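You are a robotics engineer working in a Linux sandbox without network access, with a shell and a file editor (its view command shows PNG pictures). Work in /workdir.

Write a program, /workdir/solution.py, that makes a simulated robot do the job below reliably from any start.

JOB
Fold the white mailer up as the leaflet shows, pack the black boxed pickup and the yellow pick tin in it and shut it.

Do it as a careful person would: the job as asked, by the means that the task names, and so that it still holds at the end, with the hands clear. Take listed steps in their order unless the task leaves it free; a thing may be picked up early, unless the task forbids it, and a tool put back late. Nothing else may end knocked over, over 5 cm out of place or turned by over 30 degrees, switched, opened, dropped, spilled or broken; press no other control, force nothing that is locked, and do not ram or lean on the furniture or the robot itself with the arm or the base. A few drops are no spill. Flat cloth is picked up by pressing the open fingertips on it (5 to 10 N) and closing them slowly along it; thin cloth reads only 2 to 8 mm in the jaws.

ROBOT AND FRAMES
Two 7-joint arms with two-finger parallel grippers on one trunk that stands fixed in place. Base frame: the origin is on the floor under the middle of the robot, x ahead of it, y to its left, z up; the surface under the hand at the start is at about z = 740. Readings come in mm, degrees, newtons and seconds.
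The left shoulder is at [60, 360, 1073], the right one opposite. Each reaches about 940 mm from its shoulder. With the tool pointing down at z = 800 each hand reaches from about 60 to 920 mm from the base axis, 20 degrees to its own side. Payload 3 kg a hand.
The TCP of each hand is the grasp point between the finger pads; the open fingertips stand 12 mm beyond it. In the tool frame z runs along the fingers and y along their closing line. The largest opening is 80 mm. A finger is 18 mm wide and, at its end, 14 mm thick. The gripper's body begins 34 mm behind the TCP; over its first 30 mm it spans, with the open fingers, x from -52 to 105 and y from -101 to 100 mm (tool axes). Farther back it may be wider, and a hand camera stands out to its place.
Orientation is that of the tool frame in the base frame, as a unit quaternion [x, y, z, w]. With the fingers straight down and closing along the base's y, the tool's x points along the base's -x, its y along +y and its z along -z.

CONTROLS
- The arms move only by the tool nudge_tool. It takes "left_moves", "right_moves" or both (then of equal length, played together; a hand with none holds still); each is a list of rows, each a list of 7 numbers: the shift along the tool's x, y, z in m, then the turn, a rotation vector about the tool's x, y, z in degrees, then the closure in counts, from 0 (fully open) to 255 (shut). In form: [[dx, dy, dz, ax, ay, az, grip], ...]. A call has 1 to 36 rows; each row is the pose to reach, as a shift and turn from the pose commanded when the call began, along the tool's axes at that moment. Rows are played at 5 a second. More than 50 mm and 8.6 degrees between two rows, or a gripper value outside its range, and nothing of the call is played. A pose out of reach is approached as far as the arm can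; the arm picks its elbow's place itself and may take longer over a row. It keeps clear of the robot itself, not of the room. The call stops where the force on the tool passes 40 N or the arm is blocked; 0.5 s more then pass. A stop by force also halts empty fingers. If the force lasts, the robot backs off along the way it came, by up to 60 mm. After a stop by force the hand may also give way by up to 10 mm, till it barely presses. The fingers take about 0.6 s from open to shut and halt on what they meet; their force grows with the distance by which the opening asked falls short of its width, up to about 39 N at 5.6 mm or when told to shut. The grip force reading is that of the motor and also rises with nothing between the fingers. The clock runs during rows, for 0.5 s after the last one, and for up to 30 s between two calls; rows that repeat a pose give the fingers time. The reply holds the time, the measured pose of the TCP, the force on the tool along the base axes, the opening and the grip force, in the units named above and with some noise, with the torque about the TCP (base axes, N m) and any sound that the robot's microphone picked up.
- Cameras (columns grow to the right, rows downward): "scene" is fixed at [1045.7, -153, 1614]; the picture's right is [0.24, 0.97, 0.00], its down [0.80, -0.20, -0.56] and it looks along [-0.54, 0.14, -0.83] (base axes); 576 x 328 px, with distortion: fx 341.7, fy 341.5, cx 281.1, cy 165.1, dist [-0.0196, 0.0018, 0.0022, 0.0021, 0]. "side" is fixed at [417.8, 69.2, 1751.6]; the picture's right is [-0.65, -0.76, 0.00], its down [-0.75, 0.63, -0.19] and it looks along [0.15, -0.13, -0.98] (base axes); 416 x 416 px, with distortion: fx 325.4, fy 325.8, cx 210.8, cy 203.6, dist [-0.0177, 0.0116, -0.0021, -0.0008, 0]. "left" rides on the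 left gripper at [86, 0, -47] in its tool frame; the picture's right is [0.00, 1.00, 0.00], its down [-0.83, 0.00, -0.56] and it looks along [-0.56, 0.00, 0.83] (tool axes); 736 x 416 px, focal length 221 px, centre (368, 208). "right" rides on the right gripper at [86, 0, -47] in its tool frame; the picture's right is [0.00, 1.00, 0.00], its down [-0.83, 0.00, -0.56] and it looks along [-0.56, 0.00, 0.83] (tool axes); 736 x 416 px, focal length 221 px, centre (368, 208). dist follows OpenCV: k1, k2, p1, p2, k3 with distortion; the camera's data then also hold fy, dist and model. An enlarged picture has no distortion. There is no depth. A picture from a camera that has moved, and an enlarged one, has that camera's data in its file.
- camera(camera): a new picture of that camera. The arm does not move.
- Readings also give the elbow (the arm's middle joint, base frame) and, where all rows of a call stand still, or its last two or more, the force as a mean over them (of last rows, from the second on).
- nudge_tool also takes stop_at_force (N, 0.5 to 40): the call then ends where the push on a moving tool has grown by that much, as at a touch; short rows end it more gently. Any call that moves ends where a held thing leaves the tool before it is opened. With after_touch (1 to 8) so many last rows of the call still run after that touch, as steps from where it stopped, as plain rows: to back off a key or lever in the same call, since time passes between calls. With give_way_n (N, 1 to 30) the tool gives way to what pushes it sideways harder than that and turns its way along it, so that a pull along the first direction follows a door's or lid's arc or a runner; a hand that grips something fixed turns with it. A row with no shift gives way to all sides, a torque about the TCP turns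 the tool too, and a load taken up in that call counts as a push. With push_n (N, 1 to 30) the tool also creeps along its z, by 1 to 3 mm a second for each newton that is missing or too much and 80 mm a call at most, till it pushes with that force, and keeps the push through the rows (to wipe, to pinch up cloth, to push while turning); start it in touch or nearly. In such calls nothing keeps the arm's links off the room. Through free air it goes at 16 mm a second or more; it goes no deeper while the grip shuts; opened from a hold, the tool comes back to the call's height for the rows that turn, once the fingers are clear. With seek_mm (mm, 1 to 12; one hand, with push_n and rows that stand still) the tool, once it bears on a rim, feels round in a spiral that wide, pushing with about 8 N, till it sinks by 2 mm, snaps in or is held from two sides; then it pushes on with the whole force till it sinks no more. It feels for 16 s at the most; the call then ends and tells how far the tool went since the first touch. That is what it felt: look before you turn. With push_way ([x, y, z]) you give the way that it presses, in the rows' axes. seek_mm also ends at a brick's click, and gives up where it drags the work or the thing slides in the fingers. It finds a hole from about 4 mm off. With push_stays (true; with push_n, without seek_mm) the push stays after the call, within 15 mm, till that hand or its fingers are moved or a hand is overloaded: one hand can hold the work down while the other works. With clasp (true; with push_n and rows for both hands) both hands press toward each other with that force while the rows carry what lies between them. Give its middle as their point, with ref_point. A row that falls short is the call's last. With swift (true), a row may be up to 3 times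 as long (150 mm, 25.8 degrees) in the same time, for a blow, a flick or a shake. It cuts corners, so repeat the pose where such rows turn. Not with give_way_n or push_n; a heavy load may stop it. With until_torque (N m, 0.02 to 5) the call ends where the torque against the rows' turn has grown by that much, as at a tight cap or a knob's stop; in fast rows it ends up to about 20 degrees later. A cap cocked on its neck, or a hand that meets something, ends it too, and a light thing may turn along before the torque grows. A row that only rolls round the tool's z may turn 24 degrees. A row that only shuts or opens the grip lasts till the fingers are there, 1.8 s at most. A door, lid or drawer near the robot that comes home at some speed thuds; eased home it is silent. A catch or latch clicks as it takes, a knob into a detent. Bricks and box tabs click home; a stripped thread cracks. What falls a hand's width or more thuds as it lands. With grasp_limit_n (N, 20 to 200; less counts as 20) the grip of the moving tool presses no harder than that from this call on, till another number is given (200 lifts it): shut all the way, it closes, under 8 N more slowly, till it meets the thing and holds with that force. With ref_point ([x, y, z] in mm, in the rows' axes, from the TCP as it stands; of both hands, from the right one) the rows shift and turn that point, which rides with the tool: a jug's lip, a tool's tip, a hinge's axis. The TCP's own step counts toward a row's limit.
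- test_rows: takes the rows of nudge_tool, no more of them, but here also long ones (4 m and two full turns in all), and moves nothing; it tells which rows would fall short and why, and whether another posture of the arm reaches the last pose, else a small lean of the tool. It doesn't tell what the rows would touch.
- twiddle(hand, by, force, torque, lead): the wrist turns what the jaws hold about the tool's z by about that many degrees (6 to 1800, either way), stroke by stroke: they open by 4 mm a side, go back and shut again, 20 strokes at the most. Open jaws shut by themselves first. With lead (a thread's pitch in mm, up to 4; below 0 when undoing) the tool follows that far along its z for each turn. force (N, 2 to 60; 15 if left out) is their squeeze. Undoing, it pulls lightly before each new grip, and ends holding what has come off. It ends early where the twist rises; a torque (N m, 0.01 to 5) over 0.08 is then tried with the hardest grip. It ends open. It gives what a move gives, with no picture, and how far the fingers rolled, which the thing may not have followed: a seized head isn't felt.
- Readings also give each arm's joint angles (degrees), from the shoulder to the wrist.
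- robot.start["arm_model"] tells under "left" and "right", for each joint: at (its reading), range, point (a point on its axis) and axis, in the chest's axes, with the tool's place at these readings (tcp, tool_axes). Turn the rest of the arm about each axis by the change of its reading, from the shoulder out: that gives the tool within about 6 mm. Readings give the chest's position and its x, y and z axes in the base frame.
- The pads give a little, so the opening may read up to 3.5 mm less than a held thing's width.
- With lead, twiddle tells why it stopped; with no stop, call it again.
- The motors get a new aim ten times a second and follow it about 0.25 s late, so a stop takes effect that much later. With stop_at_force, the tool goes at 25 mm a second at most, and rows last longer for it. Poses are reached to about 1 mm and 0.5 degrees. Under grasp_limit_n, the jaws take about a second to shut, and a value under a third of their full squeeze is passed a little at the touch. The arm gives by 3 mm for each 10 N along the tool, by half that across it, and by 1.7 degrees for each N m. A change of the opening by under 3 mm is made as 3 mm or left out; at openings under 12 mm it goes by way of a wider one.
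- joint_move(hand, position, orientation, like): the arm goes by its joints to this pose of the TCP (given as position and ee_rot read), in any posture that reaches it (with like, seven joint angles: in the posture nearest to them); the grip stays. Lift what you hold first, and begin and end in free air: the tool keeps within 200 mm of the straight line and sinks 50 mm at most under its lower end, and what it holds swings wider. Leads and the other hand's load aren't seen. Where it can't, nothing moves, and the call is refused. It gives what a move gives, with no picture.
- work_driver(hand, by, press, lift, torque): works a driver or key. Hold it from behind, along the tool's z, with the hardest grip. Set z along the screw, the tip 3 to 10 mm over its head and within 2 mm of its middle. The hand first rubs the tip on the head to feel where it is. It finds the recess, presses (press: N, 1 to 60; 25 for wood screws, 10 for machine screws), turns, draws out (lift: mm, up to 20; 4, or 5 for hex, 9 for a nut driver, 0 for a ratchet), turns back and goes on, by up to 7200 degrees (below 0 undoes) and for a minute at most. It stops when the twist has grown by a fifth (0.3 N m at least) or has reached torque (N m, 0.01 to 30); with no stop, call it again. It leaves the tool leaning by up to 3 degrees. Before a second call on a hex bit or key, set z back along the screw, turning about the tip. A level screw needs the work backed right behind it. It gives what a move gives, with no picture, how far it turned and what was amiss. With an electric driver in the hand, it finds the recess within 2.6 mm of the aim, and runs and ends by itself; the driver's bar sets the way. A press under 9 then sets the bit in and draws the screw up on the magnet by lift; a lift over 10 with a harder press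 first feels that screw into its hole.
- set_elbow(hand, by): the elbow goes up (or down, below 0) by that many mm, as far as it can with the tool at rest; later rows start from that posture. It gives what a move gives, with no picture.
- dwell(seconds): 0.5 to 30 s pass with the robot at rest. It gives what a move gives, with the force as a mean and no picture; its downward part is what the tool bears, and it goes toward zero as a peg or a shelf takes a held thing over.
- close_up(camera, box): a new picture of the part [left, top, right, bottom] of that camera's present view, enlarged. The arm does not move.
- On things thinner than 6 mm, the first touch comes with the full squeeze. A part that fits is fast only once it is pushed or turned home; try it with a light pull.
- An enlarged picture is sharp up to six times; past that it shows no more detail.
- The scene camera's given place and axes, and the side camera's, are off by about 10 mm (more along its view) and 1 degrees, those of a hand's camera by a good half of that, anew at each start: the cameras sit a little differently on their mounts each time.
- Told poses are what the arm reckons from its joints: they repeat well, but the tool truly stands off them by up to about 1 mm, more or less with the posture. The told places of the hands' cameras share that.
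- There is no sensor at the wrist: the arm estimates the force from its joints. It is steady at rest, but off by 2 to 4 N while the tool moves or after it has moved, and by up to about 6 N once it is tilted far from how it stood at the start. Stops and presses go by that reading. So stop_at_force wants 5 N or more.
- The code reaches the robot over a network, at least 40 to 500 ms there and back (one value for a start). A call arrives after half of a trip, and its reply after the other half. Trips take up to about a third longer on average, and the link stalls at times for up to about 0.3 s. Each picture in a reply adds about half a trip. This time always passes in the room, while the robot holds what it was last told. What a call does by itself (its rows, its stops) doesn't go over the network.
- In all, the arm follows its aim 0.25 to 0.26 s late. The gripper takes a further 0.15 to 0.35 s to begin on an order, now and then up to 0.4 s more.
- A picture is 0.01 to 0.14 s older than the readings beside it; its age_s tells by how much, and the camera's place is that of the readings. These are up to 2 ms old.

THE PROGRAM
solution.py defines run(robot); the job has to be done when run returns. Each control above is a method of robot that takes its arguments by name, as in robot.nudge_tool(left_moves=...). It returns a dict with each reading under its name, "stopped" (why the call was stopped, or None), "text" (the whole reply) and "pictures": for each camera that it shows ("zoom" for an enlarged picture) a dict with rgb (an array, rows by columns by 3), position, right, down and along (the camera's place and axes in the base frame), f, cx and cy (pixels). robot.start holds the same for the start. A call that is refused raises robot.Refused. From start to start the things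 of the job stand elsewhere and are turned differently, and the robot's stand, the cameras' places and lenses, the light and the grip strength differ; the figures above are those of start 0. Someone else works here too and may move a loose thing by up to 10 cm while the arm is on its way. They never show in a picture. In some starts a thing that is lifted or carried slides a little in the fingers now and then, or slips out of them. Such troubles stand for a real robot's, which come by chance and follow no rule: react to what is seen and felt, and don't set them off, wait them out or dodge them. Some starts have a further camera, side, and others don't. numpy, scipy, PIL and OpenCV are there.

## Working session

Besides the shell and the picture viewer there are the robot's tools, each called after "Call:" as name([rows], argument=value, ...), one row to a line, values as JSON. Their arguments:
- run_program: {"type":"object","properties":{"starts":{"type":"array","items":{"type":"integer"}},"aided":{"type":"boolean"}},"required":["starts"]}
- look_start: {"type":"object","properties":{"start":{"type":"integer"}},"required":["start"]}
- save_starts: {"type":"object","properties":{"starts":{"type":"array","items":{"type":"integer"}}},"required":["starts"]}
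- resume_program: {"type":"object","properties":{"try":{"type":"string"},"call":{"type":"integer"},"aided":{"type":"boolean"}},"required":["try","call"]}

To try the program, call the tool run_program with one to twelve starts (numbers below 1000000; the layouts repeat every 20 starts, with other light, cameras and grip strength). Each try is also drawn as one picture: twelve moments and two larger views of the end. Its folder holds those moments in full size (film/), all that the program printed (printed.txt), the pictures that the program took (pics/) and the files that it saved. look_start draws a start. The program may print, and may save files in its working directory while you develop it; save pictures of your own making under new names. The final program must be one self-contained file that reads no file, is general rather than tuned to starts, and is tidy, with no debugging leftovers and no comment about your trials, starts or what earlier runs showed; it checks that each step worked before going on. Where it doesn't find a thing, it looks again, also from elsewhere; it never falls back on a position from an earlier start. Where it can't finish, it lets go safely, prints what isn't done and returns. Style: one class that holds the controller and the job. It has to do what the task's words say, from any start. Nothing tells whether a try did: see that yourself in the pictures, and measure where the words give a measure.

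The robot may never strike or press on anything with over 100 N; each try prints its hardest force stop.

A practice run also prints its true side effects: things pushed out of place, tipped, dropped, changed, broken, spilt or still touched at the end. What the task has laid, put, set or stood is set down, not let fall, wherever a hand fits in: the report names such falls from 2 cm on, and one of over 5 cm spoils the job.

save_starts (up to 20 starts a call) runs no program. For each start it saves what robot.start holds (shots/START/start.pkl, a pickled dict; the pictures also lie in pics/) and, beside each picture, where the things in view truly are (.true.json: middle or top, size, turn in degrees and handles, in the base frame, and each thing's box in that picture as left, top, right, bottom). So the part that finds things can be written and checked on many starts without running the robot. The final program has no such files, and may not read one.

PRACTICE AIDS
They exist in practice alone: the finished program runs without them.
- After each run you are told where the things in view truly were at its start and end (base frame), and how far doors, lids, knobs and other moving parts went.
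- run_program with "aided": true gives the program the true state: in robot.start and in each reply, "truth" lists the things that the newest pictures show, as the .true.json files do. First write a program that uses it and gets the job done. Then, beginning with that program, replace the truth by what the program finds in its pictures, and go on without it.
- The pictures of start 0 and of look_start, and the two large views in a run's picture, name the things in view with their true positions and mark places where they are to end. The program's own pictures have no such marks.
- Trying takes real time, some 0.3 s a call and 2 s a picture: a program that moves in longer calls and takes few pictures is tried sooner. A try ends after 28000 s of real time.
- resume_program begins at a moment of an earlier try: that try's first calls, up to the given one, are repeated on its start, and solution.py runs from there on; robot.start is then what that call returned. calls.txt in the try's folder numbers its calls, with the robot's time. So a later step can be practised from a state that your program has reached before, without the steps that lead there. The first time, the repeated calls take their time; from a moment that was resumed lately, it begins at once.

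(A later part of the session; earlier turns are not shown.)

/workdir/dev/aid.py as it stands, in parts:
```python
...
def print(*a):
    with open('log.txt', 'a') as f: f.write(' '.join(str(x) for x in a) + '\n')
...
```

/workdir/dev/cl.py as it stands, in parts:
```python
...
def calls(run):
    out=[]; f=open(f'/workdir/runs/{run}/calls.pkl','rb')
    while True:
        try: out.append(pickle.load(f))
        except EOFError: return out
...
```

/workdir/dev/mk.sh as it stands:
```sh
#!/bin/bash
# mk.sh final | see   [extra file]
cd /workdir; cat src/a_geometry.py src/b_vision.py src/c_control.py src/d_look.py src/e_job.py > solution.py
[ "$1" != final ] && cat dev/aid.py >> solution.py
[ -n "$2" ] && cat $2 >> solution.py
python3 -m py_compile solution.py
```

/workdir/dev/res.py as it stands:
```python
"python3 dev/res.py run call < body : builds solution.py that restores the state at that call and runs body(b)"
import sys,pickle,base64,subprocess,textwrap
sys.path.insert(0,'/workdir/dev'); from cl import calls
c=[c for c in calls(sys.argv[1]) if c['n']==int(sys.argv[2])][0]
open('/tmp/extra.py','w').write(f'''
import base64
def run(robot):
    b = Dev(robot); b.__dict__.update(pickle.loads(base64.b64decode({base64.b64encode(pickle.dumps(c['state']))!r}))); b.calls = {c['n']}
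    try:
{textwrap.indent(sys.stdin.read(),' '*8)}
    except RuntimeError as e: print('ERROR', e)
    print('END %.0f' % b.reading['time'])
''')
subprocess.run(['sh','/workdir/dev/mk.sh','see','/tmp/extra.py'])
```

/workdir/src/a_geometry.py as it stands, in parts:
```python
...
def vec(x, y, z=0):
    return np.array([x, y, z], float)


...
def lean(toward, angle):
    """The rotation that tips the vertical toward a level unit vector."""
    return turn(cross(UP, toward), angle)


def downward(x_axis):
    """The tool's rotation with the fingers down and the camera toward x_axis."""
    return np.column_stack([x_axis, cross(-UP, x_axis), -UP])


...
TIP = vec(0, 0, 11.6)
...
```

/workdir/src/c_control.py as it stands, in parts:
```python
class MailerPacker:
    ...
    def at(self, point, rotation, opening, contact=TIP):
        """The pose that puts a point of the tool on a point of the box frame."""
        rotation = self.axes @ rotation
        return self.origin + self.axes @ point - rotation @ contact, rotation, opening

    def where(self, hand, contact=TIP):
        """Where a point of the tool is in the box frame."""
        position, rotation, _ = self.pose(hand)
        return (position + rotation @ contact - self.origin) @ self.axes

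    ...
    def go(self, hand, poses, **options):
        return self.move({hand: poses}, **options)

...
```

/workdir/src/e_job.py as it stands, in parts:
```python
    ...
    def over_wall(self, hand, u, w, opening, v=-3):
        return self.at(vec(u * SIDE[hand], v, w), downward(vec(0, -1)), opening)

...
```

Call:
resume_program(try="092_start1", call=408, aided=true)

```text
start 1: the program ran to its end; ended at 1116 s after 12 calls; force stops 1, the hardest at 43 N; side effects: mailer front is still touched; mailer left inner is still touched; mailer left roll is still touched; picture: runs/093_start1/film.png
truly, at the start (base frame, mm): white mailer middle [405.0, 94.0, 741.0], turned -86.0 degrees; black boxed pickup middle [483.0, 349.0, 749.0], turned -71.0 degrees; white mailer inside top [409.0, 94.0, 743.0], turned -86.0 degrees; yellow pick tin middle [458.0, -303.0, 748.0], turned -120.0 degrees; white mailer right back ear middle [494.0, -9.0, 741.0], turned to 0.0 degrees (shut 90.0, open 0.0); white mailer left inner wall middle [393.0, 276.0, 741.0], turned to 0.0 degrees (shut 90.0, open 0.0); white mailer right lid wing middle [577.0, 6.0, 741.0], turned to 0.0 degrees (shut 90.0, open 0.0); white mailer left back ear middle [480.0, 207.0, 741.0], turned to 0.0 degrees (shut 90.0, open 0.0); white mailer right inner wall middle [417.0, -89.0, 741.0], turned to 0.0 degrees (shut 90.0, open 0.0); white mailer left wall top middle [395.0, 244.0, 741.0], turned to 0.0 degrees (shut 90.0, open 0.0); white mailer right wall top middle [415.0, -57.0, 741.0], turned to 0.0 degrees (shut 90.0, open 0.0); white mailer left outer wall middle [397.0, 211.0, 741.0], turned to -0.0 degrees (shut 90.0, open 0.0); white mailer right outer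 wall middle [413.0, -24.0, 741.0], turned to -0.0 degrees (shut 90.0, open 0.0); white mailer left lid wing middle [564.0, 203.0, 741.0], turned to 0.0 degrees (shut 90.0, open 0.0); white mailer back wall middle [488.0, 99.0, 741.0], turned to -0.0 degrees (shut 90.0, open 0.0); white mailer left front ear middle [316.0, 196.0, 741.0], turned to -0.0 degrees (shut 90.0, open 0.0)
truly, at the end (base frame, mm): white mailer middle [458.0, -2.0, 741.0], turned -90.0 degrees; black boxed pickup middle [483.0, 349.0, 749.0], turned -71.0 degrees; white mailer inside top [462.0, -2.0, 743.0], turned -90.0 degrees; yellow pick tin middle [458.0, -303.0, 748.0], turned -120.0 degrees; white mailer left outer wall middle [459.0, 87.0, 771.0], turned to 89.7 degrees (shut 90.0, open 0.0); white mailer left inner wall middle [459.0, 78.0, 774.0], turned to 106.2 degrees (shut 90.0, open 0.0); white mailer left front ear middle [428.0, 83.0, 770.0], turned to 89.5 degrees (shut 90.0, open 0.0); white mailer left wall top middle [459.0, 83.0, 802.0], turned to 69.8 degrees (shut 90.0, open 0.0); white mailer left back ear middle [491.0, 83.0, 771.0], turned to 89.5 degrees (shut 90.0, open 0.0); white mailer right front ear middle [427.0, -87.0, 770.0], turned to 89.0 degrees (shut 90.0, open 0.0); white mailer front wall middle [404.0, -2.0, 771.0], turned to 89.6 degrees (shut 90.0, open 0.0); white mailer right outer wall middle [457.0, -120.0, 742.0], turned to 0.3 degrees (shut 90.0, open 0.0); white mailer right back ear middle [490.0, -89.0, 771.0], turned to 83.9 degrees (shut 90.0, open 0.0); white mailer back wall middle [514.0, -2.0, 771.0], turned to 86.2 degrees (shut 90.0, open 0.0); white mailer left lid wing middle [519.0, 96.0, 853.0], turned to 0.3 degrees (shut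 90.0, open 0.0); white mailer right wall top middle [457.0, -153.0, 742.0], turned to -1.4 degrees (shut 90.0, open 0.0)
truly, parts that move: white mailer right back ear turns from 90 (shut) to 0 (open) degrees: 0 at the start, -24.2 to 142.3 on the way, 83.9 at the end; white mailer left inner wall turns from 90 (shut) to 0 (open) degrees: 0 at the start, 0 to 133.3 on the way, 106.2 at the end; white mailer right lid wing turns from 90 (shut) to 0 (open) degrees: 0 at the start, 0 to 0.4 on the way, 0.4 at the end; white mailer left back ear turns from 90 (shut) to 0 (open) degrees: 0 at the start, -24.2 to 143.3 on the way, 89.5 at the end; white mailer right inner wall turns from 90 (shut) to 0 (open) degrees: 0 at the start, 0 to 43.4 on the way, 12.4 at the end; white mailer left wall top turns from 90 (shut) to 0 (open) degrees: 0 at the start, -5.2 to 73.1 on the way, 69.8 at the end; white mailer right wall top turns from 90 (shut) to 0 (open) degrees: 0 at the start, -5.3 to 2.6 on the way, -1.4 at the end; white mailer left outer wall turns from 90 (shut) to 0 (open) degrees: -0 at the start, -2.8 to 90.5 on the way, 89.7 at the end
```

```bash
cd /workdir && python3 dev/cl.py 093_start1 404 422 left LOW LWT LIW BW; cat runs/093_start1/log.txt
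```

```text
409 nudge l p [-86.4  -2.1  22.1] F [-4.7 -1.   3.4] w10.4 g11.2 LOW=90.5 LWT=53.2 LIW=123.4 BW=86.2 
410 nudge l p [-85.3  -3.2  19.1] F [-0.2 -4.9 13.3] w18.2 g0.5 LOW=90.3 LWT=60.0 LIW=111.6 BW=86.2 
411 nudge l p [-85.2  -3.1  17.6] F [-1.5 -5.3 17.9] w18.2 g0.3 LOW=89.6 LWT=73.1 LIW=98.8 BW=86.2 
412 nudge l p [-85.6  -3.   17.7] F [-2.2 -7.4 21.4] w18.7 g2.2 LOW=90.4 LWT=71.5 LIW=100.4 BW=86.2 
413 nudge l p [-86.1  -2.6  17.7] F [ 2.7 -5.1 19.6] w19.2 g4.5 LOW=90.4 LWT=71.4 LIW=100.6 BW=86.2 
414 nudge l p [-86.2  -2.8  17.7] F [ 4.  -5.6 19.7] w19.2 g4.2 LOW=90.4 LWT=71.3 LIW=100.8 BW=86.2 
415 nudge l p [-86.5  -2.8  17.7] F [ 4.9 -5.5 19.9] w19.2 g3.8 LOW=90.4 LWT=70.8 LIW=101.8 BW=86.2 
416 nudge l p [-87.2  -2.3  18.1] F [ 6.3 -2.9 18.4] w19.2 g4.9 LOW=90.4 LWT=70.3 LIW=103.0 BW=86.2 
417 nudge l p [-87.6  -2.3  18.1] F [ 8.7 -4.4 18.7] w19.2 g4.3 LOW=90.3 LWT=70.1 LIW=103.7 BW=86.2 
418 nudge l p [-88.2  -2.5  18. ] F [ 7.5 -2.8 18.7] w19.2 g4.6 LOW=89.9 LWT=70.1 LIW=104.6 BW=86.2 
419 nudge l p [-89.1  -2.5  18. ] F [ 7.8 -3.2 18.9] w19.2 g3.6 LOW=89.6 LWT=69.8 LIW=106.0 BW=86.2 
420 nudge l p [-89.2  -2.5  17.9] F [ 6.2 -3.8 24.5] w19.0 g3.8 LOW=89.7 LWT=69.8 LIW=106.2 BW=86.2 
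END 1116
```

```bash
cd /workdir && python3 dev/res.py 092_start1 408 <<'E'
hand='left'; side=-1; b.sent[hand]=b.over_wall(hand,85,23,20)
def pose(u,top,force,opening,tilt=0):
    R=lean(vec(-side,0),tilt)@downward(vec(0,-1))
    return b.at(vec(u*side,-3,top+45.6-force/2.5),R,opening,TIP-vec(0,0,45.6))
b.go(hand,[pose(85,23,4,8.5)]*6,step=1.5,tolerant=True)
m=np.clip(abs(b.where(hand)[0]),81,89); top=b.where(hand)[2]
b.go(hand,[pose(m,top,-2,16)]*4+[pose(m+6,top,-2,16)]*2,step=1.5,tolerant=True)
for f in (10,15,20,20,25,28):
    b.go(hand,[pose(m+6,b.where(hand)[2],f,16)]*3,step=1.5,tolerant=True)
    if b.clicks>=2: break
E
```

```text
(no output)
```

Call:
resume_program(try="092_start1", call=408, aided=true)

```text
start 1: the program ran to its end; ended at 1111 s after 8 calls; force stops 0; side effects: mailer front is still touched; mailer left inner is still touched; mailer left roll is still touched; picture: runs/094_start1/film.png
truly, at the start (base frame, mm): white mailer middle [405.0, 94.0, 741.0], turned -86.0 degrees; black boxed pickup middle [483.0, 349.0, 749.0], turned -71.0 degrees; white mailer inside top [409.0, 94.0, 743.0], turned -86.0 degrees; yellow pick tin middle [458.0, -303.0, 748.0], turned -120.0 degrees; white mailer right back ear middle [494.0, -9.0, 741.0], turned to 0.0 degrees (shut 90.0, open 0.0); white mailer left inner wall middle [393.0, 276.0, 741.0], turned to 0.0 degrees (shut 90.0, open 0.0); white mailer right lid wing middle [577.0, 6.0, 741.0], turned to 0.0 degrees (shut 90.0, open 0.0); white mailer left back ear middle [480.0, 207.0, 741.0], turned to 0.0 degrees (shut 90.0, open 0.0); white mailer right inner wall middle [417.0, -89.0, 741.0], turned to 0.0 degrees (shut 90.0, open 0.0); white mailer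 left wall top middle [395.0, 244.0, 741.0], turned to 0.0 degrees (shut 90.0, open 0.0); white mailer right wall top middle [415.0, -57.0, 741.0], turned to 0.0 degrees (shut 90.0, open 0.0); white mailer left outer wall middle [397.0, 211.0, 741.0], turned to -0.0 degrees (shut 90.0, open 0.0); white mailer right outer wall middle [413.0, -24.0, 741.0], turned to -0.0 degrees (shut 90.0, open 0.0); white mailer left lid wing middle [564.0, 203.0, 741.0], turned to 0.0 degrees (shut 90.0, open 0.0); white mailer back wall middle [488.0, 99.0, 741.0], turned to -0.0 degrees (shut 90.0, open 0.0); white mailer left front ear middle [316.0, 196.0, 741.0], turned to -0.0 degrees (shut 90.0, open 0.0)
truly, at the end (base frame, mm): white mailer middle [458.0, -1.0, 741.0], turned -90.0 degrees; black boxed pickup middle [483.0, 349.0, 749.0], turned -71.0 degrees; yellow pick tin middle [458.0, -303.0, 748.0], turned -120.0 degrees; white mailer left outer wall middle [458.0, 87.0, 771.0], turned to 89.8 degrees (shut 90.0, open 0.0); white mailer left inner wall middle [458.0, 80.0, 774.0], turned to 108.5 degrees (shut 90.0, open 0.0); white mailer left front ear middle [428.0, 84.0, 770.0], turned to 89.5 degrees (shut 90.0, open 0.0); white mailer left back ear middle [491.0, 84.0, 771.0], turned to 89.5 degrees (shut 90.0, open 0.0); white mailer left wall top middle [458.0, 84.0, 802.0], turned to 70.0 degrees (shut 90.0, open 0.0); white mailer right front ear middle [427.0, -86.0, 770.0], turned to 89.0 degrees (shut 90.0, open 0.0); white mailer front wall middle [404.0, -1.0, 771.0], turned to 89.4 degrees (shut 90.0, open 0.0); white mailer right outer wall middle [458.0, -119.0, 742.0], turned to 0.5 degrees (shut 90.0, open 0.0); white mailer right back ear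 middle [490.0, -89.0, 771.0], turned to 83.9 degrees (shut 90.0, open 0.0); white mailer left lid wing middle [519.0, 97.0, 853.0], turned to 0.3 degrees (shut 90.0, open 0.0); white mailer back wall middle [514.0, -1.0, 771.0], turned to 86.3 degrees (shut 90.0, open 0.0); white mailer right wall top middle [458.0, -152.0, 742.0], turned to -1.4 degrees (shut 90.0, open 0.0); white mailer right inner wall middle [458.0, -184.0, 748.0], turned to 12.4 degrees (shut 90.0, open 0.0)
truly, parts that move: white mailer right back ear turns from 90 (shut) to 0 (open) degrees: 0 at the start, 0 to 83.9 on the way, 83.9 at the end; white mailer left inner wall turns from 90 (shut) to 0 (open) degrees: 0 at the start, 0 to 133.3 on the way, 108.5 at the end; white mailer right lid wing turns from 90 (shut) to 0 (open) degrees: 0 at the start, 0 to 0 on the way, 0 at the end; white mailer left back ear turns from 90 (shut) to 0 (open) degrees: 0 at the start, 0 to 90 on the way, 89.5 at the end; white mailer right inner wall turns from 90 (shut) to 0 (open) degrees: 0 at the start, 0 to 12.4 on the way, 12.4 at the end; white mailer left wall top turns from 90 (shut) to 0 (open) degrees: 0 at the start, 0 to 70 on the way, 70 at the end; white mailer right wall top turns from 90 (shut) to 0 (open) degrees: 0 at the start, -1.4 to 0 on the way, -1.4 at the end; white mailer left outer wall turns from 90 (shut) to 0 (open) degrees: -0 at the start, -0 to 90.6 on the way, 89.8 at the end
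```

```bash
cd /workdir && python3 dev/cl.py 094_start1 404 422 left LOW LWT LIW BW; cat runs/094_start1/log.txt
```

```text
409 nudge l p [-86.4  -2.1  22.1] F [-4.8 -0.9  3. ] w10.4 g11.3 LOW=90.5 LWT=53.1 LIW=123.4 BW=86.2 
410 nudge l p [-89.6  -3.6  22.9] F [ 7.1 -2.3 -1.1] w17.4 g3.9 LOW=90.6 LWT=50.0 LIW=125.2 BW=86.2 
411 nudge l p [-90.7  -2.9  20.3] F [ 3.  -2.5  2.7] w16.9 g2.2 LOW=90.5 LWT=54.3 LIW=122.7 BW=86.3 
412 nudge l p [-90.7  -2.4  18.6] F [ 0.2 -1.9 10. ] w16.4 g0.0 LOW=90.1 LWT=63.9 LIW=114.4 BW=86.3 
413 nudge l p [-90.6  -2.4  18.1] F [ 0.8 -3.9 17.2] w16.4 g0.3 LOW=89.9 LWT=69.4 LIW=109.1 BW=86.3 
414 nudge l p [-90.6  -2.4  18.1] F [ 0.4 -4.5 19.9] w16.4 g0.0 LOW=89.9 LWT=69.5 LIW=109.0 BW=86.3 
415 nudge l p [-90.3  -2.2  17.9] F [-0.5 -5.4 24.9] w16.4 g0.0 LOW=89.8 LWT=69.8 LIW=108.7 BW=86.3 
416 nudge l p [-90.3  -2.1  17.9] F [-0.8 -6.5 28.6] w16.4 g0.1 LOW=89.8 LWT=70.0 LIW=108.5 BW=86.3 
END 1110
```

```bash
cd /workdir && python3 dev/res.py 092_start1 408 <<'E'
hand='left'; side=-1; b.sent[hand]=b.over_wall(hand,85,23,20)
def pose(u,top,force,opening,tilt=0):
    R=lean(vec(-side,0),tilt)@downward(vec(0,-1))
    return b.at(vec(u*side,-3,top+45.6-force/2.5),R,opening,TIP-vec(0,0,45.6))
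b.go(hand,[pose(85,23,4,6)]*6,step=1.5,tolerant=True)
m=np.clip(abs(b.where(hand)[0]),81,89); top=b.where(hand)[2]
b.go(hand,[pose(m,top,0,16)]*4+[pose(m+9,top,0,16)]*2,step=1.5,tolerant=True)
for f in (10,15,20,20,25,28):
    b.go(hand,[pose(m+9,b.where(hand)[2],f,16)]*3,step=1.5,tolerant=True)
    if b.clicks>=2: break
E
```

```text
(no output)
```

Call:
resume_program(try="092_start1", call=408, aided=true)

```text
start 1: the program ran to its end; ended at 1107 s after 5 calls; force stops 0; side effects: mailer front is still touched; mailer left inner is still touched; mailer left roll is still touched; picture: runs/095_start1/film.png
truly, at the start (base frame, mm): white mailer middle [405.0, 94.0, 741.0], turned -86.0 degrees; black boxed pickup middle [483.0, 349.0, 749.0], turned -71.0 degrees; white mailer inside top [409.0, 94.0, 743.0], turned -86.0 degrees; yellow pick tin middle [458.0, -303.0, 748.0], turned -120.0 degrees; white mailer right back ear middle [494.0, -9.0, 741.0], turned to 0.0 degrees (shut 90.0, open 0.0); white mailer left inner wall middle [393.0, 276.0, 741.0], turned to 0.0 degrees (shut 90.0, open 0.0); white mailer right lid wing middle [577.0, 6.0, 741.0], turned to 0.0 degrees (shut 90.0, open 0.0); white mailer left back ear middle [480.0, 207.0, 741.0], turned to 0.0 degrees (shut 90.0, open 0.0); white mailer right inner wall middle [417.0, -89.0, 741.0], turned to 0.0 degrees (shut 90.0, open 0.0); white mailer left wall top middle [395.0, 244.0, 741.0], turned to 0.0 degrees (shut 90.0, open 0.0); white mailer right wall top middle [415.0, -57.0, 741.0], turned to 0.0 degrees (shut 90.0, open 0.0); white mailer left outer wall middle [397.0, 211.0, 741.0], turned to -0.0 degrees (shut 90.0, open 0.0); white mailer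 right outer wall middle [413.0, -24.0, 741.0], turned to -0.0 degrees (shut 90.0, open 0.0); white mailer left lid wing middle [564.0, 203.0, 741.0], turned to 0.0 degrees (shut 90.0, open 0.0); white mailer back wall middle [488.0, 99.0, 741.0], turned to -0.0 degrees (shut 90.0, open 0.0); white mailer left front ear middle [316.0, 196.0, 741.0], turned to -0.0 degrees (shut 90.0, open 0.0)
truly, at the end (base frame, mm): white mailer middle [458.0, 0.0, 741.0], turned -90.0 degrees; black boxed pickup middle [483.0, 349.0, 749.0], turned -71.0 degrees; yellow pick tin middle [458.0, -303.0, 748.0], turned -120.0 degrees; white mailer left outer wall middle [458.0, 88.0, 771.0], turned to 89.6 degrees (shut 90.0, open 0.0); white mailer left inner wall middle [458.0, 82.0, 773.0], turned to 99.4 degrees (shut 90.0, open 0.0); white mailer left back ear middle [489.0, 85.0, 771.0], turned to 89.5 degrees (shut 90.0, open 0.0); white mailer left front ear middle [427.0, 85.0, 770.0], turned to 89.5 degrees (shut 90.0, open 0.0); white mailer left wall top middle [458.0, 85.0, 801.0], turned to 80.9 degrees (shut 90.0, open 0.0); white mailer right front ear middle [427.0, -86.0, 770.0], turned to 89.0 degrees (shut 90.0, open 0.0); white mailer front wall middle [404.0, 0.0, 771.0], turned to 89.6 degrees (shut 90.0, open 0.0); white mailer right outer wall middle [458.0, -118.0, 742.0], turned to 0.3 degrees (shut 90.0, open 0.0); white mailer right back ear middle [490.0, -88.0, 771.0], turned to 83.9 degrees (shut 90.0, open 0.0); white mailer left lid wing middle [516.0, 98.0, 853.0], turned to 0.3 degrees (shut 90.0, open 0.0); white mailer back wall middle [513.0, 0.0, 771.0], turned to 87.3 degrees (shut 90.0, open 0.0); white mailer right wall top middle [458.0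, -151.0, 742.0], turned to -1.4 degrees (shut 90.0, open 0.0); white mailer right inner wall middle [458.0, -183.0, 747.0], turned to 12.4 degrees (shut 90.0, open 0.0)
truly, parts that move: white mailer right back ear turns from 90 (shut) to 0 (open) degrees: 0 at the start, 0 to 83.9 on the way, 83.9 at the end; white mailer left inner wall turns from 90 (shut) to 0 (open) degrees: 0 at the start, 0 to 133.3 on the way, 99.4 at the end; white mailer right lid wing turns from 90 (shut) to 0 (open) degrees: 0 at the start, 0 to 0 on the way, 0 at the end; white mailer left back ear turns from 90 (shut) to 0 (open) degrees: 0 at the start, 0 to 90 on the way, 89.5 at the end; white mailer right inner wall turns from 90 (shut) to 0 (open) degrees: 0 at the start, 0 to 12.4 on the way, 12.4 at the end; white mailer left wall top turns from 90 (shut) to 0 (open) degrees: 0 at the start, 0 to 80.9 on the way, 80.9 at the end; white mailer right wall top turns from 90 (shut) to 0 (open) degrees: 0 at the start, -1.4 to 0 on the way, -1.4 at the end; white mailer left outer wall turns from 90 (shut) to 0 (open) degrees: -0 at the start, -0 to 90.6 on the way, 89.6 at the end
```

```bash
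cd /workdir && python3 dev/cl.py 095_start1 404 422 left LOW LWT LIW BW; cat runs/095_start1/log.txt
```

```text
409 nudge l p [-86.8  -2.   22. ] F [-4.3 -0.9  2.3] w9.1 g18.4 LOW=90.5 LWT=55.7 LIW=122.9 BW=86.2 
410 nudge l p [-92.1  -3.9  21.9] F [11.7 -3.1 -1. ] w17.4 g5.2 LOW=90.6 LWT=55.7 LIW=122.9 BW=86.2 
411 nudge l p [-92.4  -3.4  20. ] F [ 9.  -3.5  4.4] w16.9 g3.4 LOW=90.5 LWT=58.8 LIW=120.6 BW=86.3 
412 nudge l p [-92.3  -3.   18.8] F [ 7.  -3.4 12.5] w16.9 g3.5 LOW=90.4 LWT=60.9 LIW=118.7 BW=86.3 
413 nudge l p [-92.3  -2.7  16.7] F [ 4.5 -3.5 16.2] w16.1 g0.7 LOW=89.6 LWT=80.9 LIW=99.4 BW=87.2  heard: click, click
  heard: click, click
END 1107
```

```bash
cd /workdir; python3 dev/cl.py 092_start1 446 450 left LOW LWT LIW BW;python3 dev/cl.py 092_start1 468 470 left LOW LWT LIW BW; python3 dev/cl.py 092_start1 489 491 left LOW LWT LIW BW; for s in 4 13 1; do echo "=== $s"; cut -c1-200 runs/092_start$s/log.txt | grep -v Interrupted | awk '/^#/{printf "\n%s",$0;next}{printf " |%s",$0}' | head -$((s==1?7:24)) | cut -c1-420; echo; done
```

```text
446 joint  p [-301.   147.3  107.8] F [-0.5 -2.7  0.2] w22.4 g0.0 LIW=73.6 BW=83.8 
447 nudge l p [-149.7   -3.2   77.9] F [-0.4 -1.6  1.7] w79.8 g0.0 LOW=51.8 LWT=41.2 LIW=73.6 BW=83.8 
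448 nudge l p [-146.3   -3.5   63.8] F [-0.9 -1.5  0.7] w79.8 g0.1 LOW=51.6 LWT=41.3 LIW=74.0 BW=83.8 
449 nudge l p [-94.7   1.8  56.3] F [-3.  -1.3  5.5] w79.6 g0.1 LOW=67.4 LWT=36.7 LIW=82.1 BW=90.0 STOP
450 nudge l p [-94.9   0.4  68.5] F [-0.6 -2.3 -2.8] w79.8 g0.1 LOW=51.9 LWT=36.7 LIW=73.6 
468 nudge l p [-154.3   -3.4   77.8] F [-1.1  0.2  0.6] w79.8 g0.2 LOW=51.8 LWT=36.7 LIW=73.6 BW=84.7 
469 nudge l p [-150.5   -3.5   64.7] F [-0.8 -0.7  0.8] w79.8 g0.1 LOW=51.4 LWT=39.0 LIW=73.7 BW=84.7 
470 nudge l p [-92.5   1.3  54.4] F [-2.7 -2.4  6.2] w79.3 g0.1 LOW=69.9 LWT=33.6 LIW=85.3 BW=90.6 STOP
489 nudge l p [-155.    -2.9   77.9] F [-0.5  0.2  0. ] w79.8 g0.0 LOW=51.8 LWT=35.8 LIW=73.6 BW=85.2 
490 nudge l p [-150.1   -3.1   64.9] F [-0.4 -2.9  0.4] w79.8 g0.0 LOW=51.2 LWT=38.0 LIW=73.6 BW=85.2 
491 nudge l p [-92.    0.8  54.1] F [-1.1 -1.5  5.6] w79.6 g0.3 LOW=70.2 LWT=32.8 LIW=86.2 BW=90.9 STOP
=== 4
 |  >1 384,1,-36  q0.73 ERR [ 5.6 -6.2] -0.3 |  >2 379,7,-36  q1.00 |  items3 pickup err [-3.4 -2.2] 0 pick tin err [4.6 1.8] -0
#13 slide [274.6 -20. ] |  >4 288,-21,-83  q1.00
#34 slide [274.6 -20. ] |  STOP 37 row 7 (left hand):  40 N (th |  >5 288,-22,-83  q1.00
#46 slide [274.6 -20. ] |  >6 275,-21,-89  q1.00
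#65 curl tuck flap |  >7 274,-21,-89  q1.00
#83 curl tuck flap |  >8 272,-21,-89 TF=16 q1.00
#101 curl tuck flap |  >9 269,-21,-89 TF=22 q1.00
#120 curl left inner wall |  SHORT 122 right hand out of reach, approached as far as the arm can: row 15 (row 15: the arm would meet the other arm; short by 13.0 mm and 0.0 degrees) |  SHORT 123 right hand out of reach, approached as far as the arm can: row 2 (row 2: the arm would meet the other arm; short by 8.0 mm and 0.0 degrees) |  >10 269,-21,-89  q1.00
#129 curl left inner wall |  SHORT 131 right hand out of reach, approached as far as the arm can: row 15 (row 15: the arm would meet the other arm; short by 13.0 mm and 0.0 degrees) |  SHORT 132 right hand out of reach, approached as far as the arm can: row 2 (row 2: the arm would meet the other arm; short by 8.0 mm and 0.0 degrees) |  >11 270,-20,-89  q1.00
#138 curl left inner wall |  SHORT 140 right hand out of reach, approached as far as the arm can: row 15 (row 15: the arm would meet the other arm; short by 14.0 mm and 0.0 degrees) |  SHORT 141 right hand out of reach, approached as far as the arm can: row 1 (row 1: the arm would meet the other arm; short by 4.0 mm and 0.0 degrees) |  >12 270,-20,-89  q1.00
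#147 curl left inner wall |  SHORT 149 right hand out of reach, approached as far as the arm can: row 15 (row 15: the arm would meet the other arm; short by 15.0 mm and 0.0 degrees) |  >13 270,-20,-89  q1.00
#156 curl left inner wall |  SHORT 158 right hand out of reach, approached as far as the arm can: row 15 (row 15: the arm would meet the other arm; short by 15.0 mm and 0.0 degrees) |  SHORT 159 right hand out of reach, approached as far as the arm can: row 1 (row 1: the arm would meet the other arm; short by 4.0 mm and 0.0 degrees) |  >14 271,-19,-89  q1.00
#165 curl left inner wall |  SHORT 167 right hand out of reach, approached as far as the arm can: row 15 (row 15: the arm would meet the other arm; short by 16.0 mm and 0.0 degrees) |  SHORT 168 right hand out of reach, approached as far as the arm can: row 3 (row 3: the arm would meet the other arm; short by 5.0 mm and 0.0 degrees) |  >15 270,-20,-89  q1.00
#174 curl left inner wall |  SHORT 176 right hand out of reach, approached as far as the arm can: row 15 (row 15: the arm would meet the other arm; short by 15.0 mm and 0.0 degrees) |  >16 270,-21,-89  q1.00
#183 curl left inner wall |  SHORT 185 right hand out of reach, approached as far as the arm can: row 15 (row 15: the arm would meet the other arm; short by 14.0 mm and 0.0 degrees) |  SHORT 186 right hand out of reach, approached as far as the arm can: row 1 (row 1: the arm would meet the other arm; short by 4.0 mm and 0.0 degrees) |  >17 271,-21,-89  q1.00
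#192 curl left inner wall |  SHORT 194 right hand out of reach, approached as far as the arm can: row 15 (row 15: the arm would meet the other arm; short by 15.0 mm and 0.0 degrees) |  SHORT 195 right hand out of reach, approached as far as the arm can: row 2 (row 2: the arm would meet the other arm; short by 5.0 mm and 0.0 degrees) |  >18 272,-20,-89 LIW=3 q1.00 |Not done: the left inner wall does not rise from the 

=== 13
 |  >1 377,-46,-64  q0.99 ERR [-9.8  2.4] -0.6 |  >2 386,-47,-63  q0.97 |  items3 pickup err [ 0.4 -0.5] -0 pick tin err [4.4 0.5] 0
#13 slide [332.4 -20. ] |  >4 338,-25,-87 FW=3 q0.99
#33 slide [332.4 -20. ] |  >5 334,-22,-89  q1.00
#52 curl tuck flap |  >6 332,-22,-89 TF=13 q0.99
#70 curl tuck flap |  >7 326,-21,-89 TF=19 q1.00
#89 curl left inner wall |  >8 325,-23,-90 LOW=3 LIW=8 q1.00
#108 curl left inner wall |  >9 326,-25,-89 BW=3 LIW=17 q1.00
#126 curl right inner wall |  >10 326,-24,-90  q1.00
#144 curl right inner wall |  >11 327,-23,-90 LIW=14 q1.00 LOW:0! LIW:19!
#159 curl right inner wall |  >12 327,-20,-90 RIW=9 q1.00 LOW:0! LIW:19!
#177 curl right inner wall |  >13 328,-16,-90 LBE=3 RIW=14 q1.00 LOW:-0! LIW:19!
#195 curl right inner wall |  >14 328,-13,-90 RIW=17 q1.00 LOW:0! LIW:19!
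#213 crease_front_wall |  >15 314,-32,-105 FW=23 LOW=5 ROW=3 q1.00 LOW:1! LIW:19!
#235 fold_back_wall |  >16 313,-33,-105 BW=81 lid=13 LFE=3 LBE=-6 LLW=3 LIW=1 RLW=4 q0.86 lid:6! LOW:-0! LIW:11! RBE:-8! |  items17 pickup err [0.4 0.4] 1 pick tin err [4.4 1.4] 0
#266 slide [465. -20.] |  STOP 273 row 3 (right hand):  46 N (t |  ROUTE right 21 [180.6   2.8  15. ] |  SHORT 277 right hand out of reach, approached as far as the arm can: row 9 (row 9: joint 6, 7 at its end (1 is at the shoulder); short by 17.0 mm and 0.0 degrees) |  SHORT 278 right hand out of reach, approached as far as the arm can: row 1 (row 1: joint 6, 7 at its end (1 is at the shoulder); short by 15.0 mm and

=== 1
 |  >1 480,0,-90  q0.47 BAD ERR [-4.   1.1] -0.4 |  >2 480,0,-90  q0.57 BAD ERR [-5.2  1.3] -0.3 |  >3 480,0,-90  q0.49 BAD ERR [-4.4  1.3] -0.4 |  >4 400,95,-86  q0.61 ERR [-4.9  1.6] -0.3 |  >5 403,94,-86  q0.99 |  items6 pickup err [0.9 0.4] 0 pick tin err [4.9 2.4] -0
#31 slide [357.6 -20. ] |  STOP 39 row 13 (left hand):  43 N (t |  >7 403,94,-86  q0.25 BAD ERR [ 5.9 62.5] -15.7 |  >8 365,-9,-91  q0.95 ERR [-2.6  1.2] -0.3 |  >9 366,-9,-91  q1.00
#59 slide [357.6 -20. ] |  >10 360,-19,-90  q1.00
#78 curl tuck flap |  >11 359,-19,-91 FW=3 TF=9 q0.99
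#96 curl tuck flap |  >12 356,-18,-91 TF=22 q1.00
#114 curl left inner wall |  >13 355,-20,-91 LIW=11 q1.00
#132 curl left inner wall |  >14 355,-20,-91 LIW=16 q1.00
```

```bash
cd /workdir && cut -c1-260 runs/092_start13/log.txt | tail -8; python3 - <<'E'
import sys; sys.path.insert(0,'dev'); from cl import *
for c in calls('092_start13'):
    if 264<=c['n']<=282:
        r=c['reply']
        if 'right_position' in r: print(c['n'],c['control'],[k for k in c['kw']][-2:],np.array(r['right_position']),np.array(r['right_joint angles']),np.array(r['right_force']),'| L',np.array(r['left_position']),np.array(r['left_force']))
E
```

```text
  SHORT 280 right hand out of reach, approached as far as the arm can: row 2 (row 2: joint 6, 7 at its end (1 is at the shoulder); short by 5.0 mm and 0.0 degrees)
  ROUTE right 20 [262.5 172.9  95. ]
  SHORT 281 right hand out of reach, approached as far as the arm can: row 4 (row 4: joint 6, 7 at its end (1 is at the shoulder); short by 20.0 mm and 1.0 degrees)
  SHORT 282 right hand out of reach, approached as far as the arm can: row 1 (row 1: joint 6, 7 at its end (1 is at the shoulder); short by 11.0 mm and 1.0 degrees)
  ROUTE right 15 [259.7 178.  102.5]
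  SHORT 283 right hand out of reach, approached as far as the arm can: row 4 (row 4: joint 6, 7 at its end (1 is at the shoulder); short by 19.0 mm and 0.0 degrees)
The hands are not clear: a pose was out of reach.
END 742 s cpu 28
264 dwell ['seconds'] [ 365.4 -292.5 1062.8] [ 70.4 -66.6 -48.1 155.1 -43.3  84.1  52. ] [ 0.7 -1.4  2.2] | L [ 365.8  227.3 1063.1] [-0.6 -0.4 -1.2]
267 joint_move ['like', 'orientation'] [ 365.5 -292.3 1062.8] [ 70.4 -66.6 -48.1 155.1 -43.3  84.1  52. ] [-0.4 -1.3  0.4] | L [463.7 267.8 859.3] [-0.8  1.3 -1. ]
268 nudge_tool ['left_moves'] [ 365.4 -292.5 1062.8] [ 70.3 -66.6 -48.1 155.1 -43.2  84.   51.9] [ 0.3 -1.5  1.5] | L [360.2 143.5 762. ] [0.6 0.  0.6]
269 nudge_tool ['stop_at_force', 'left_moves'] [ 365.4 -292.5 1062.8] [ 70.3 -66.6 -48.1 155.1 -43.2  84.   51.9] [ 2.  -1.3  2.7] | L [360.5 143.9 755.2] [-0.1  0.1  1. ]
270 joint_move ['like', 'orientation'] [ 463.8 -332.8  859.3] [ 43.2   1.8 -38.8 155.4   3.2  23.4 -73.2] [ 1.4 -2.2  0.4] | L [360.6 143.9 755.2] [0.3 0.5 0.2]
271 nudge_tool ['right_moves'] [ 267.  -208.   762.4] [  33.4   18.    20.8  162.1   99.3   -6.3 -120.8] [-0.6 -2.5  1.7] | L [360.5 143.6 755.5] [ 0.1  0.5 -0.6]
272 nudge_tool ['stop_at_force', 'right_moves'] [ 266.6 -208.1  752.5] [  44.3   20.3    9.8  158.8  110.3   -3.5 -131.5] [ 0.7 -3.5  4.9] | L [360.4 143.5 755.5] [ 0.3  0.  -0.7]
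273 nudge_tool ['left_moves', 'right_moves'] [ 269.5 -208.3  752.5] [  43.8   20.4    9.9  158.8  109.3   -3.7 -131.2] [ 1.3 -2.4  0.1] | L [361.5 143.  755.3] [ 0.5 -0.2 -1.5]
274 nudge_tool ['left_moves'] [ 269.3 -208.2  752.5] [  43.8   20.4   10.   158.7  109.3   -3.7 -131.2] [-0.3 -1.7  0.7] | L [361.6 143.3 768.8] [-0.4  0.6 -0.7]
275 nudge_tool ['left_moves'] [ 269.3 -208.2  752.5] [  43.8   20.4   10.   158.8  109.2   -3.7 -131.2] [ 0.5 -3.3  0.1] | L [463.7 267.2 859.6] [-0.1  0.5 -1.5]
276 nudge_tool ['right_moves'] [ 269.1 -207.7  766.6] [  15.4   20.4   37.2  161.7   98.3  -12.3 -122.7] [ 0.  -0.9  0.7] | L [463.7 267.1 859.6] [-0.2  0.2 -0.5]
277 nudge_tool ['right_moves'] [ 409.3 -331.8  837.7] [ -36.3   26.4   50.8  136.   139.9  -32.8 -208.4] [-2.9 -2.8 -0.4] | L [463.6 267.4 859.7] [-0.3 -1.  -2.5]
278 nudge_tool ['right_moves'] [ 408.5 -331.3  841.8] [ -37.2   25.9   51.8  136.2  140.5  -33.1 -208.9] [ 0.7 -2.9  1. ] | L [463.5 267.2 859.7] [-0.6 -0.1 -2. ]
279 nudge_tool ['right_moves'] [ 412.  -330.9  841.7] [ -37.1   25.8   51.7  136.   140.2  -32.5 -208.6] [-0.5 -1.5  1.5] | L [463.6 267.3 859.7] [-0.4 -0.1 -2. ]
280 nudge_tool ['right_moves'] [ 411.8 -331.1  846.6] [ -38.1   25.4   52.7  136.   141.   -33.1 -209.4] [-0.3 -1.1  1.9] | L [463.6 267.3 859.7] [-0.5  0.  -2.1]
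281 nudge_tool ['right_moves'] [ 418.6 -330.4  847.1] [ -37.8   25.4   52.5  135.5  140.2  -32.6 -208.8] [ 0.6 -1.6  3. ] | L [463.8 267.3 859.5] [-0.1 -0.3 -0.5]
282 nudge_tool ['right_moves'] [ 417.1 -329.6  854.1] [ -38.7   24.1   53.6  135.9  141.2  -32.9 -208.8] [-1.5 -1.6  1.3] | L [463.5 267.2 859.7] [-0.1  0.4  0.1]
```

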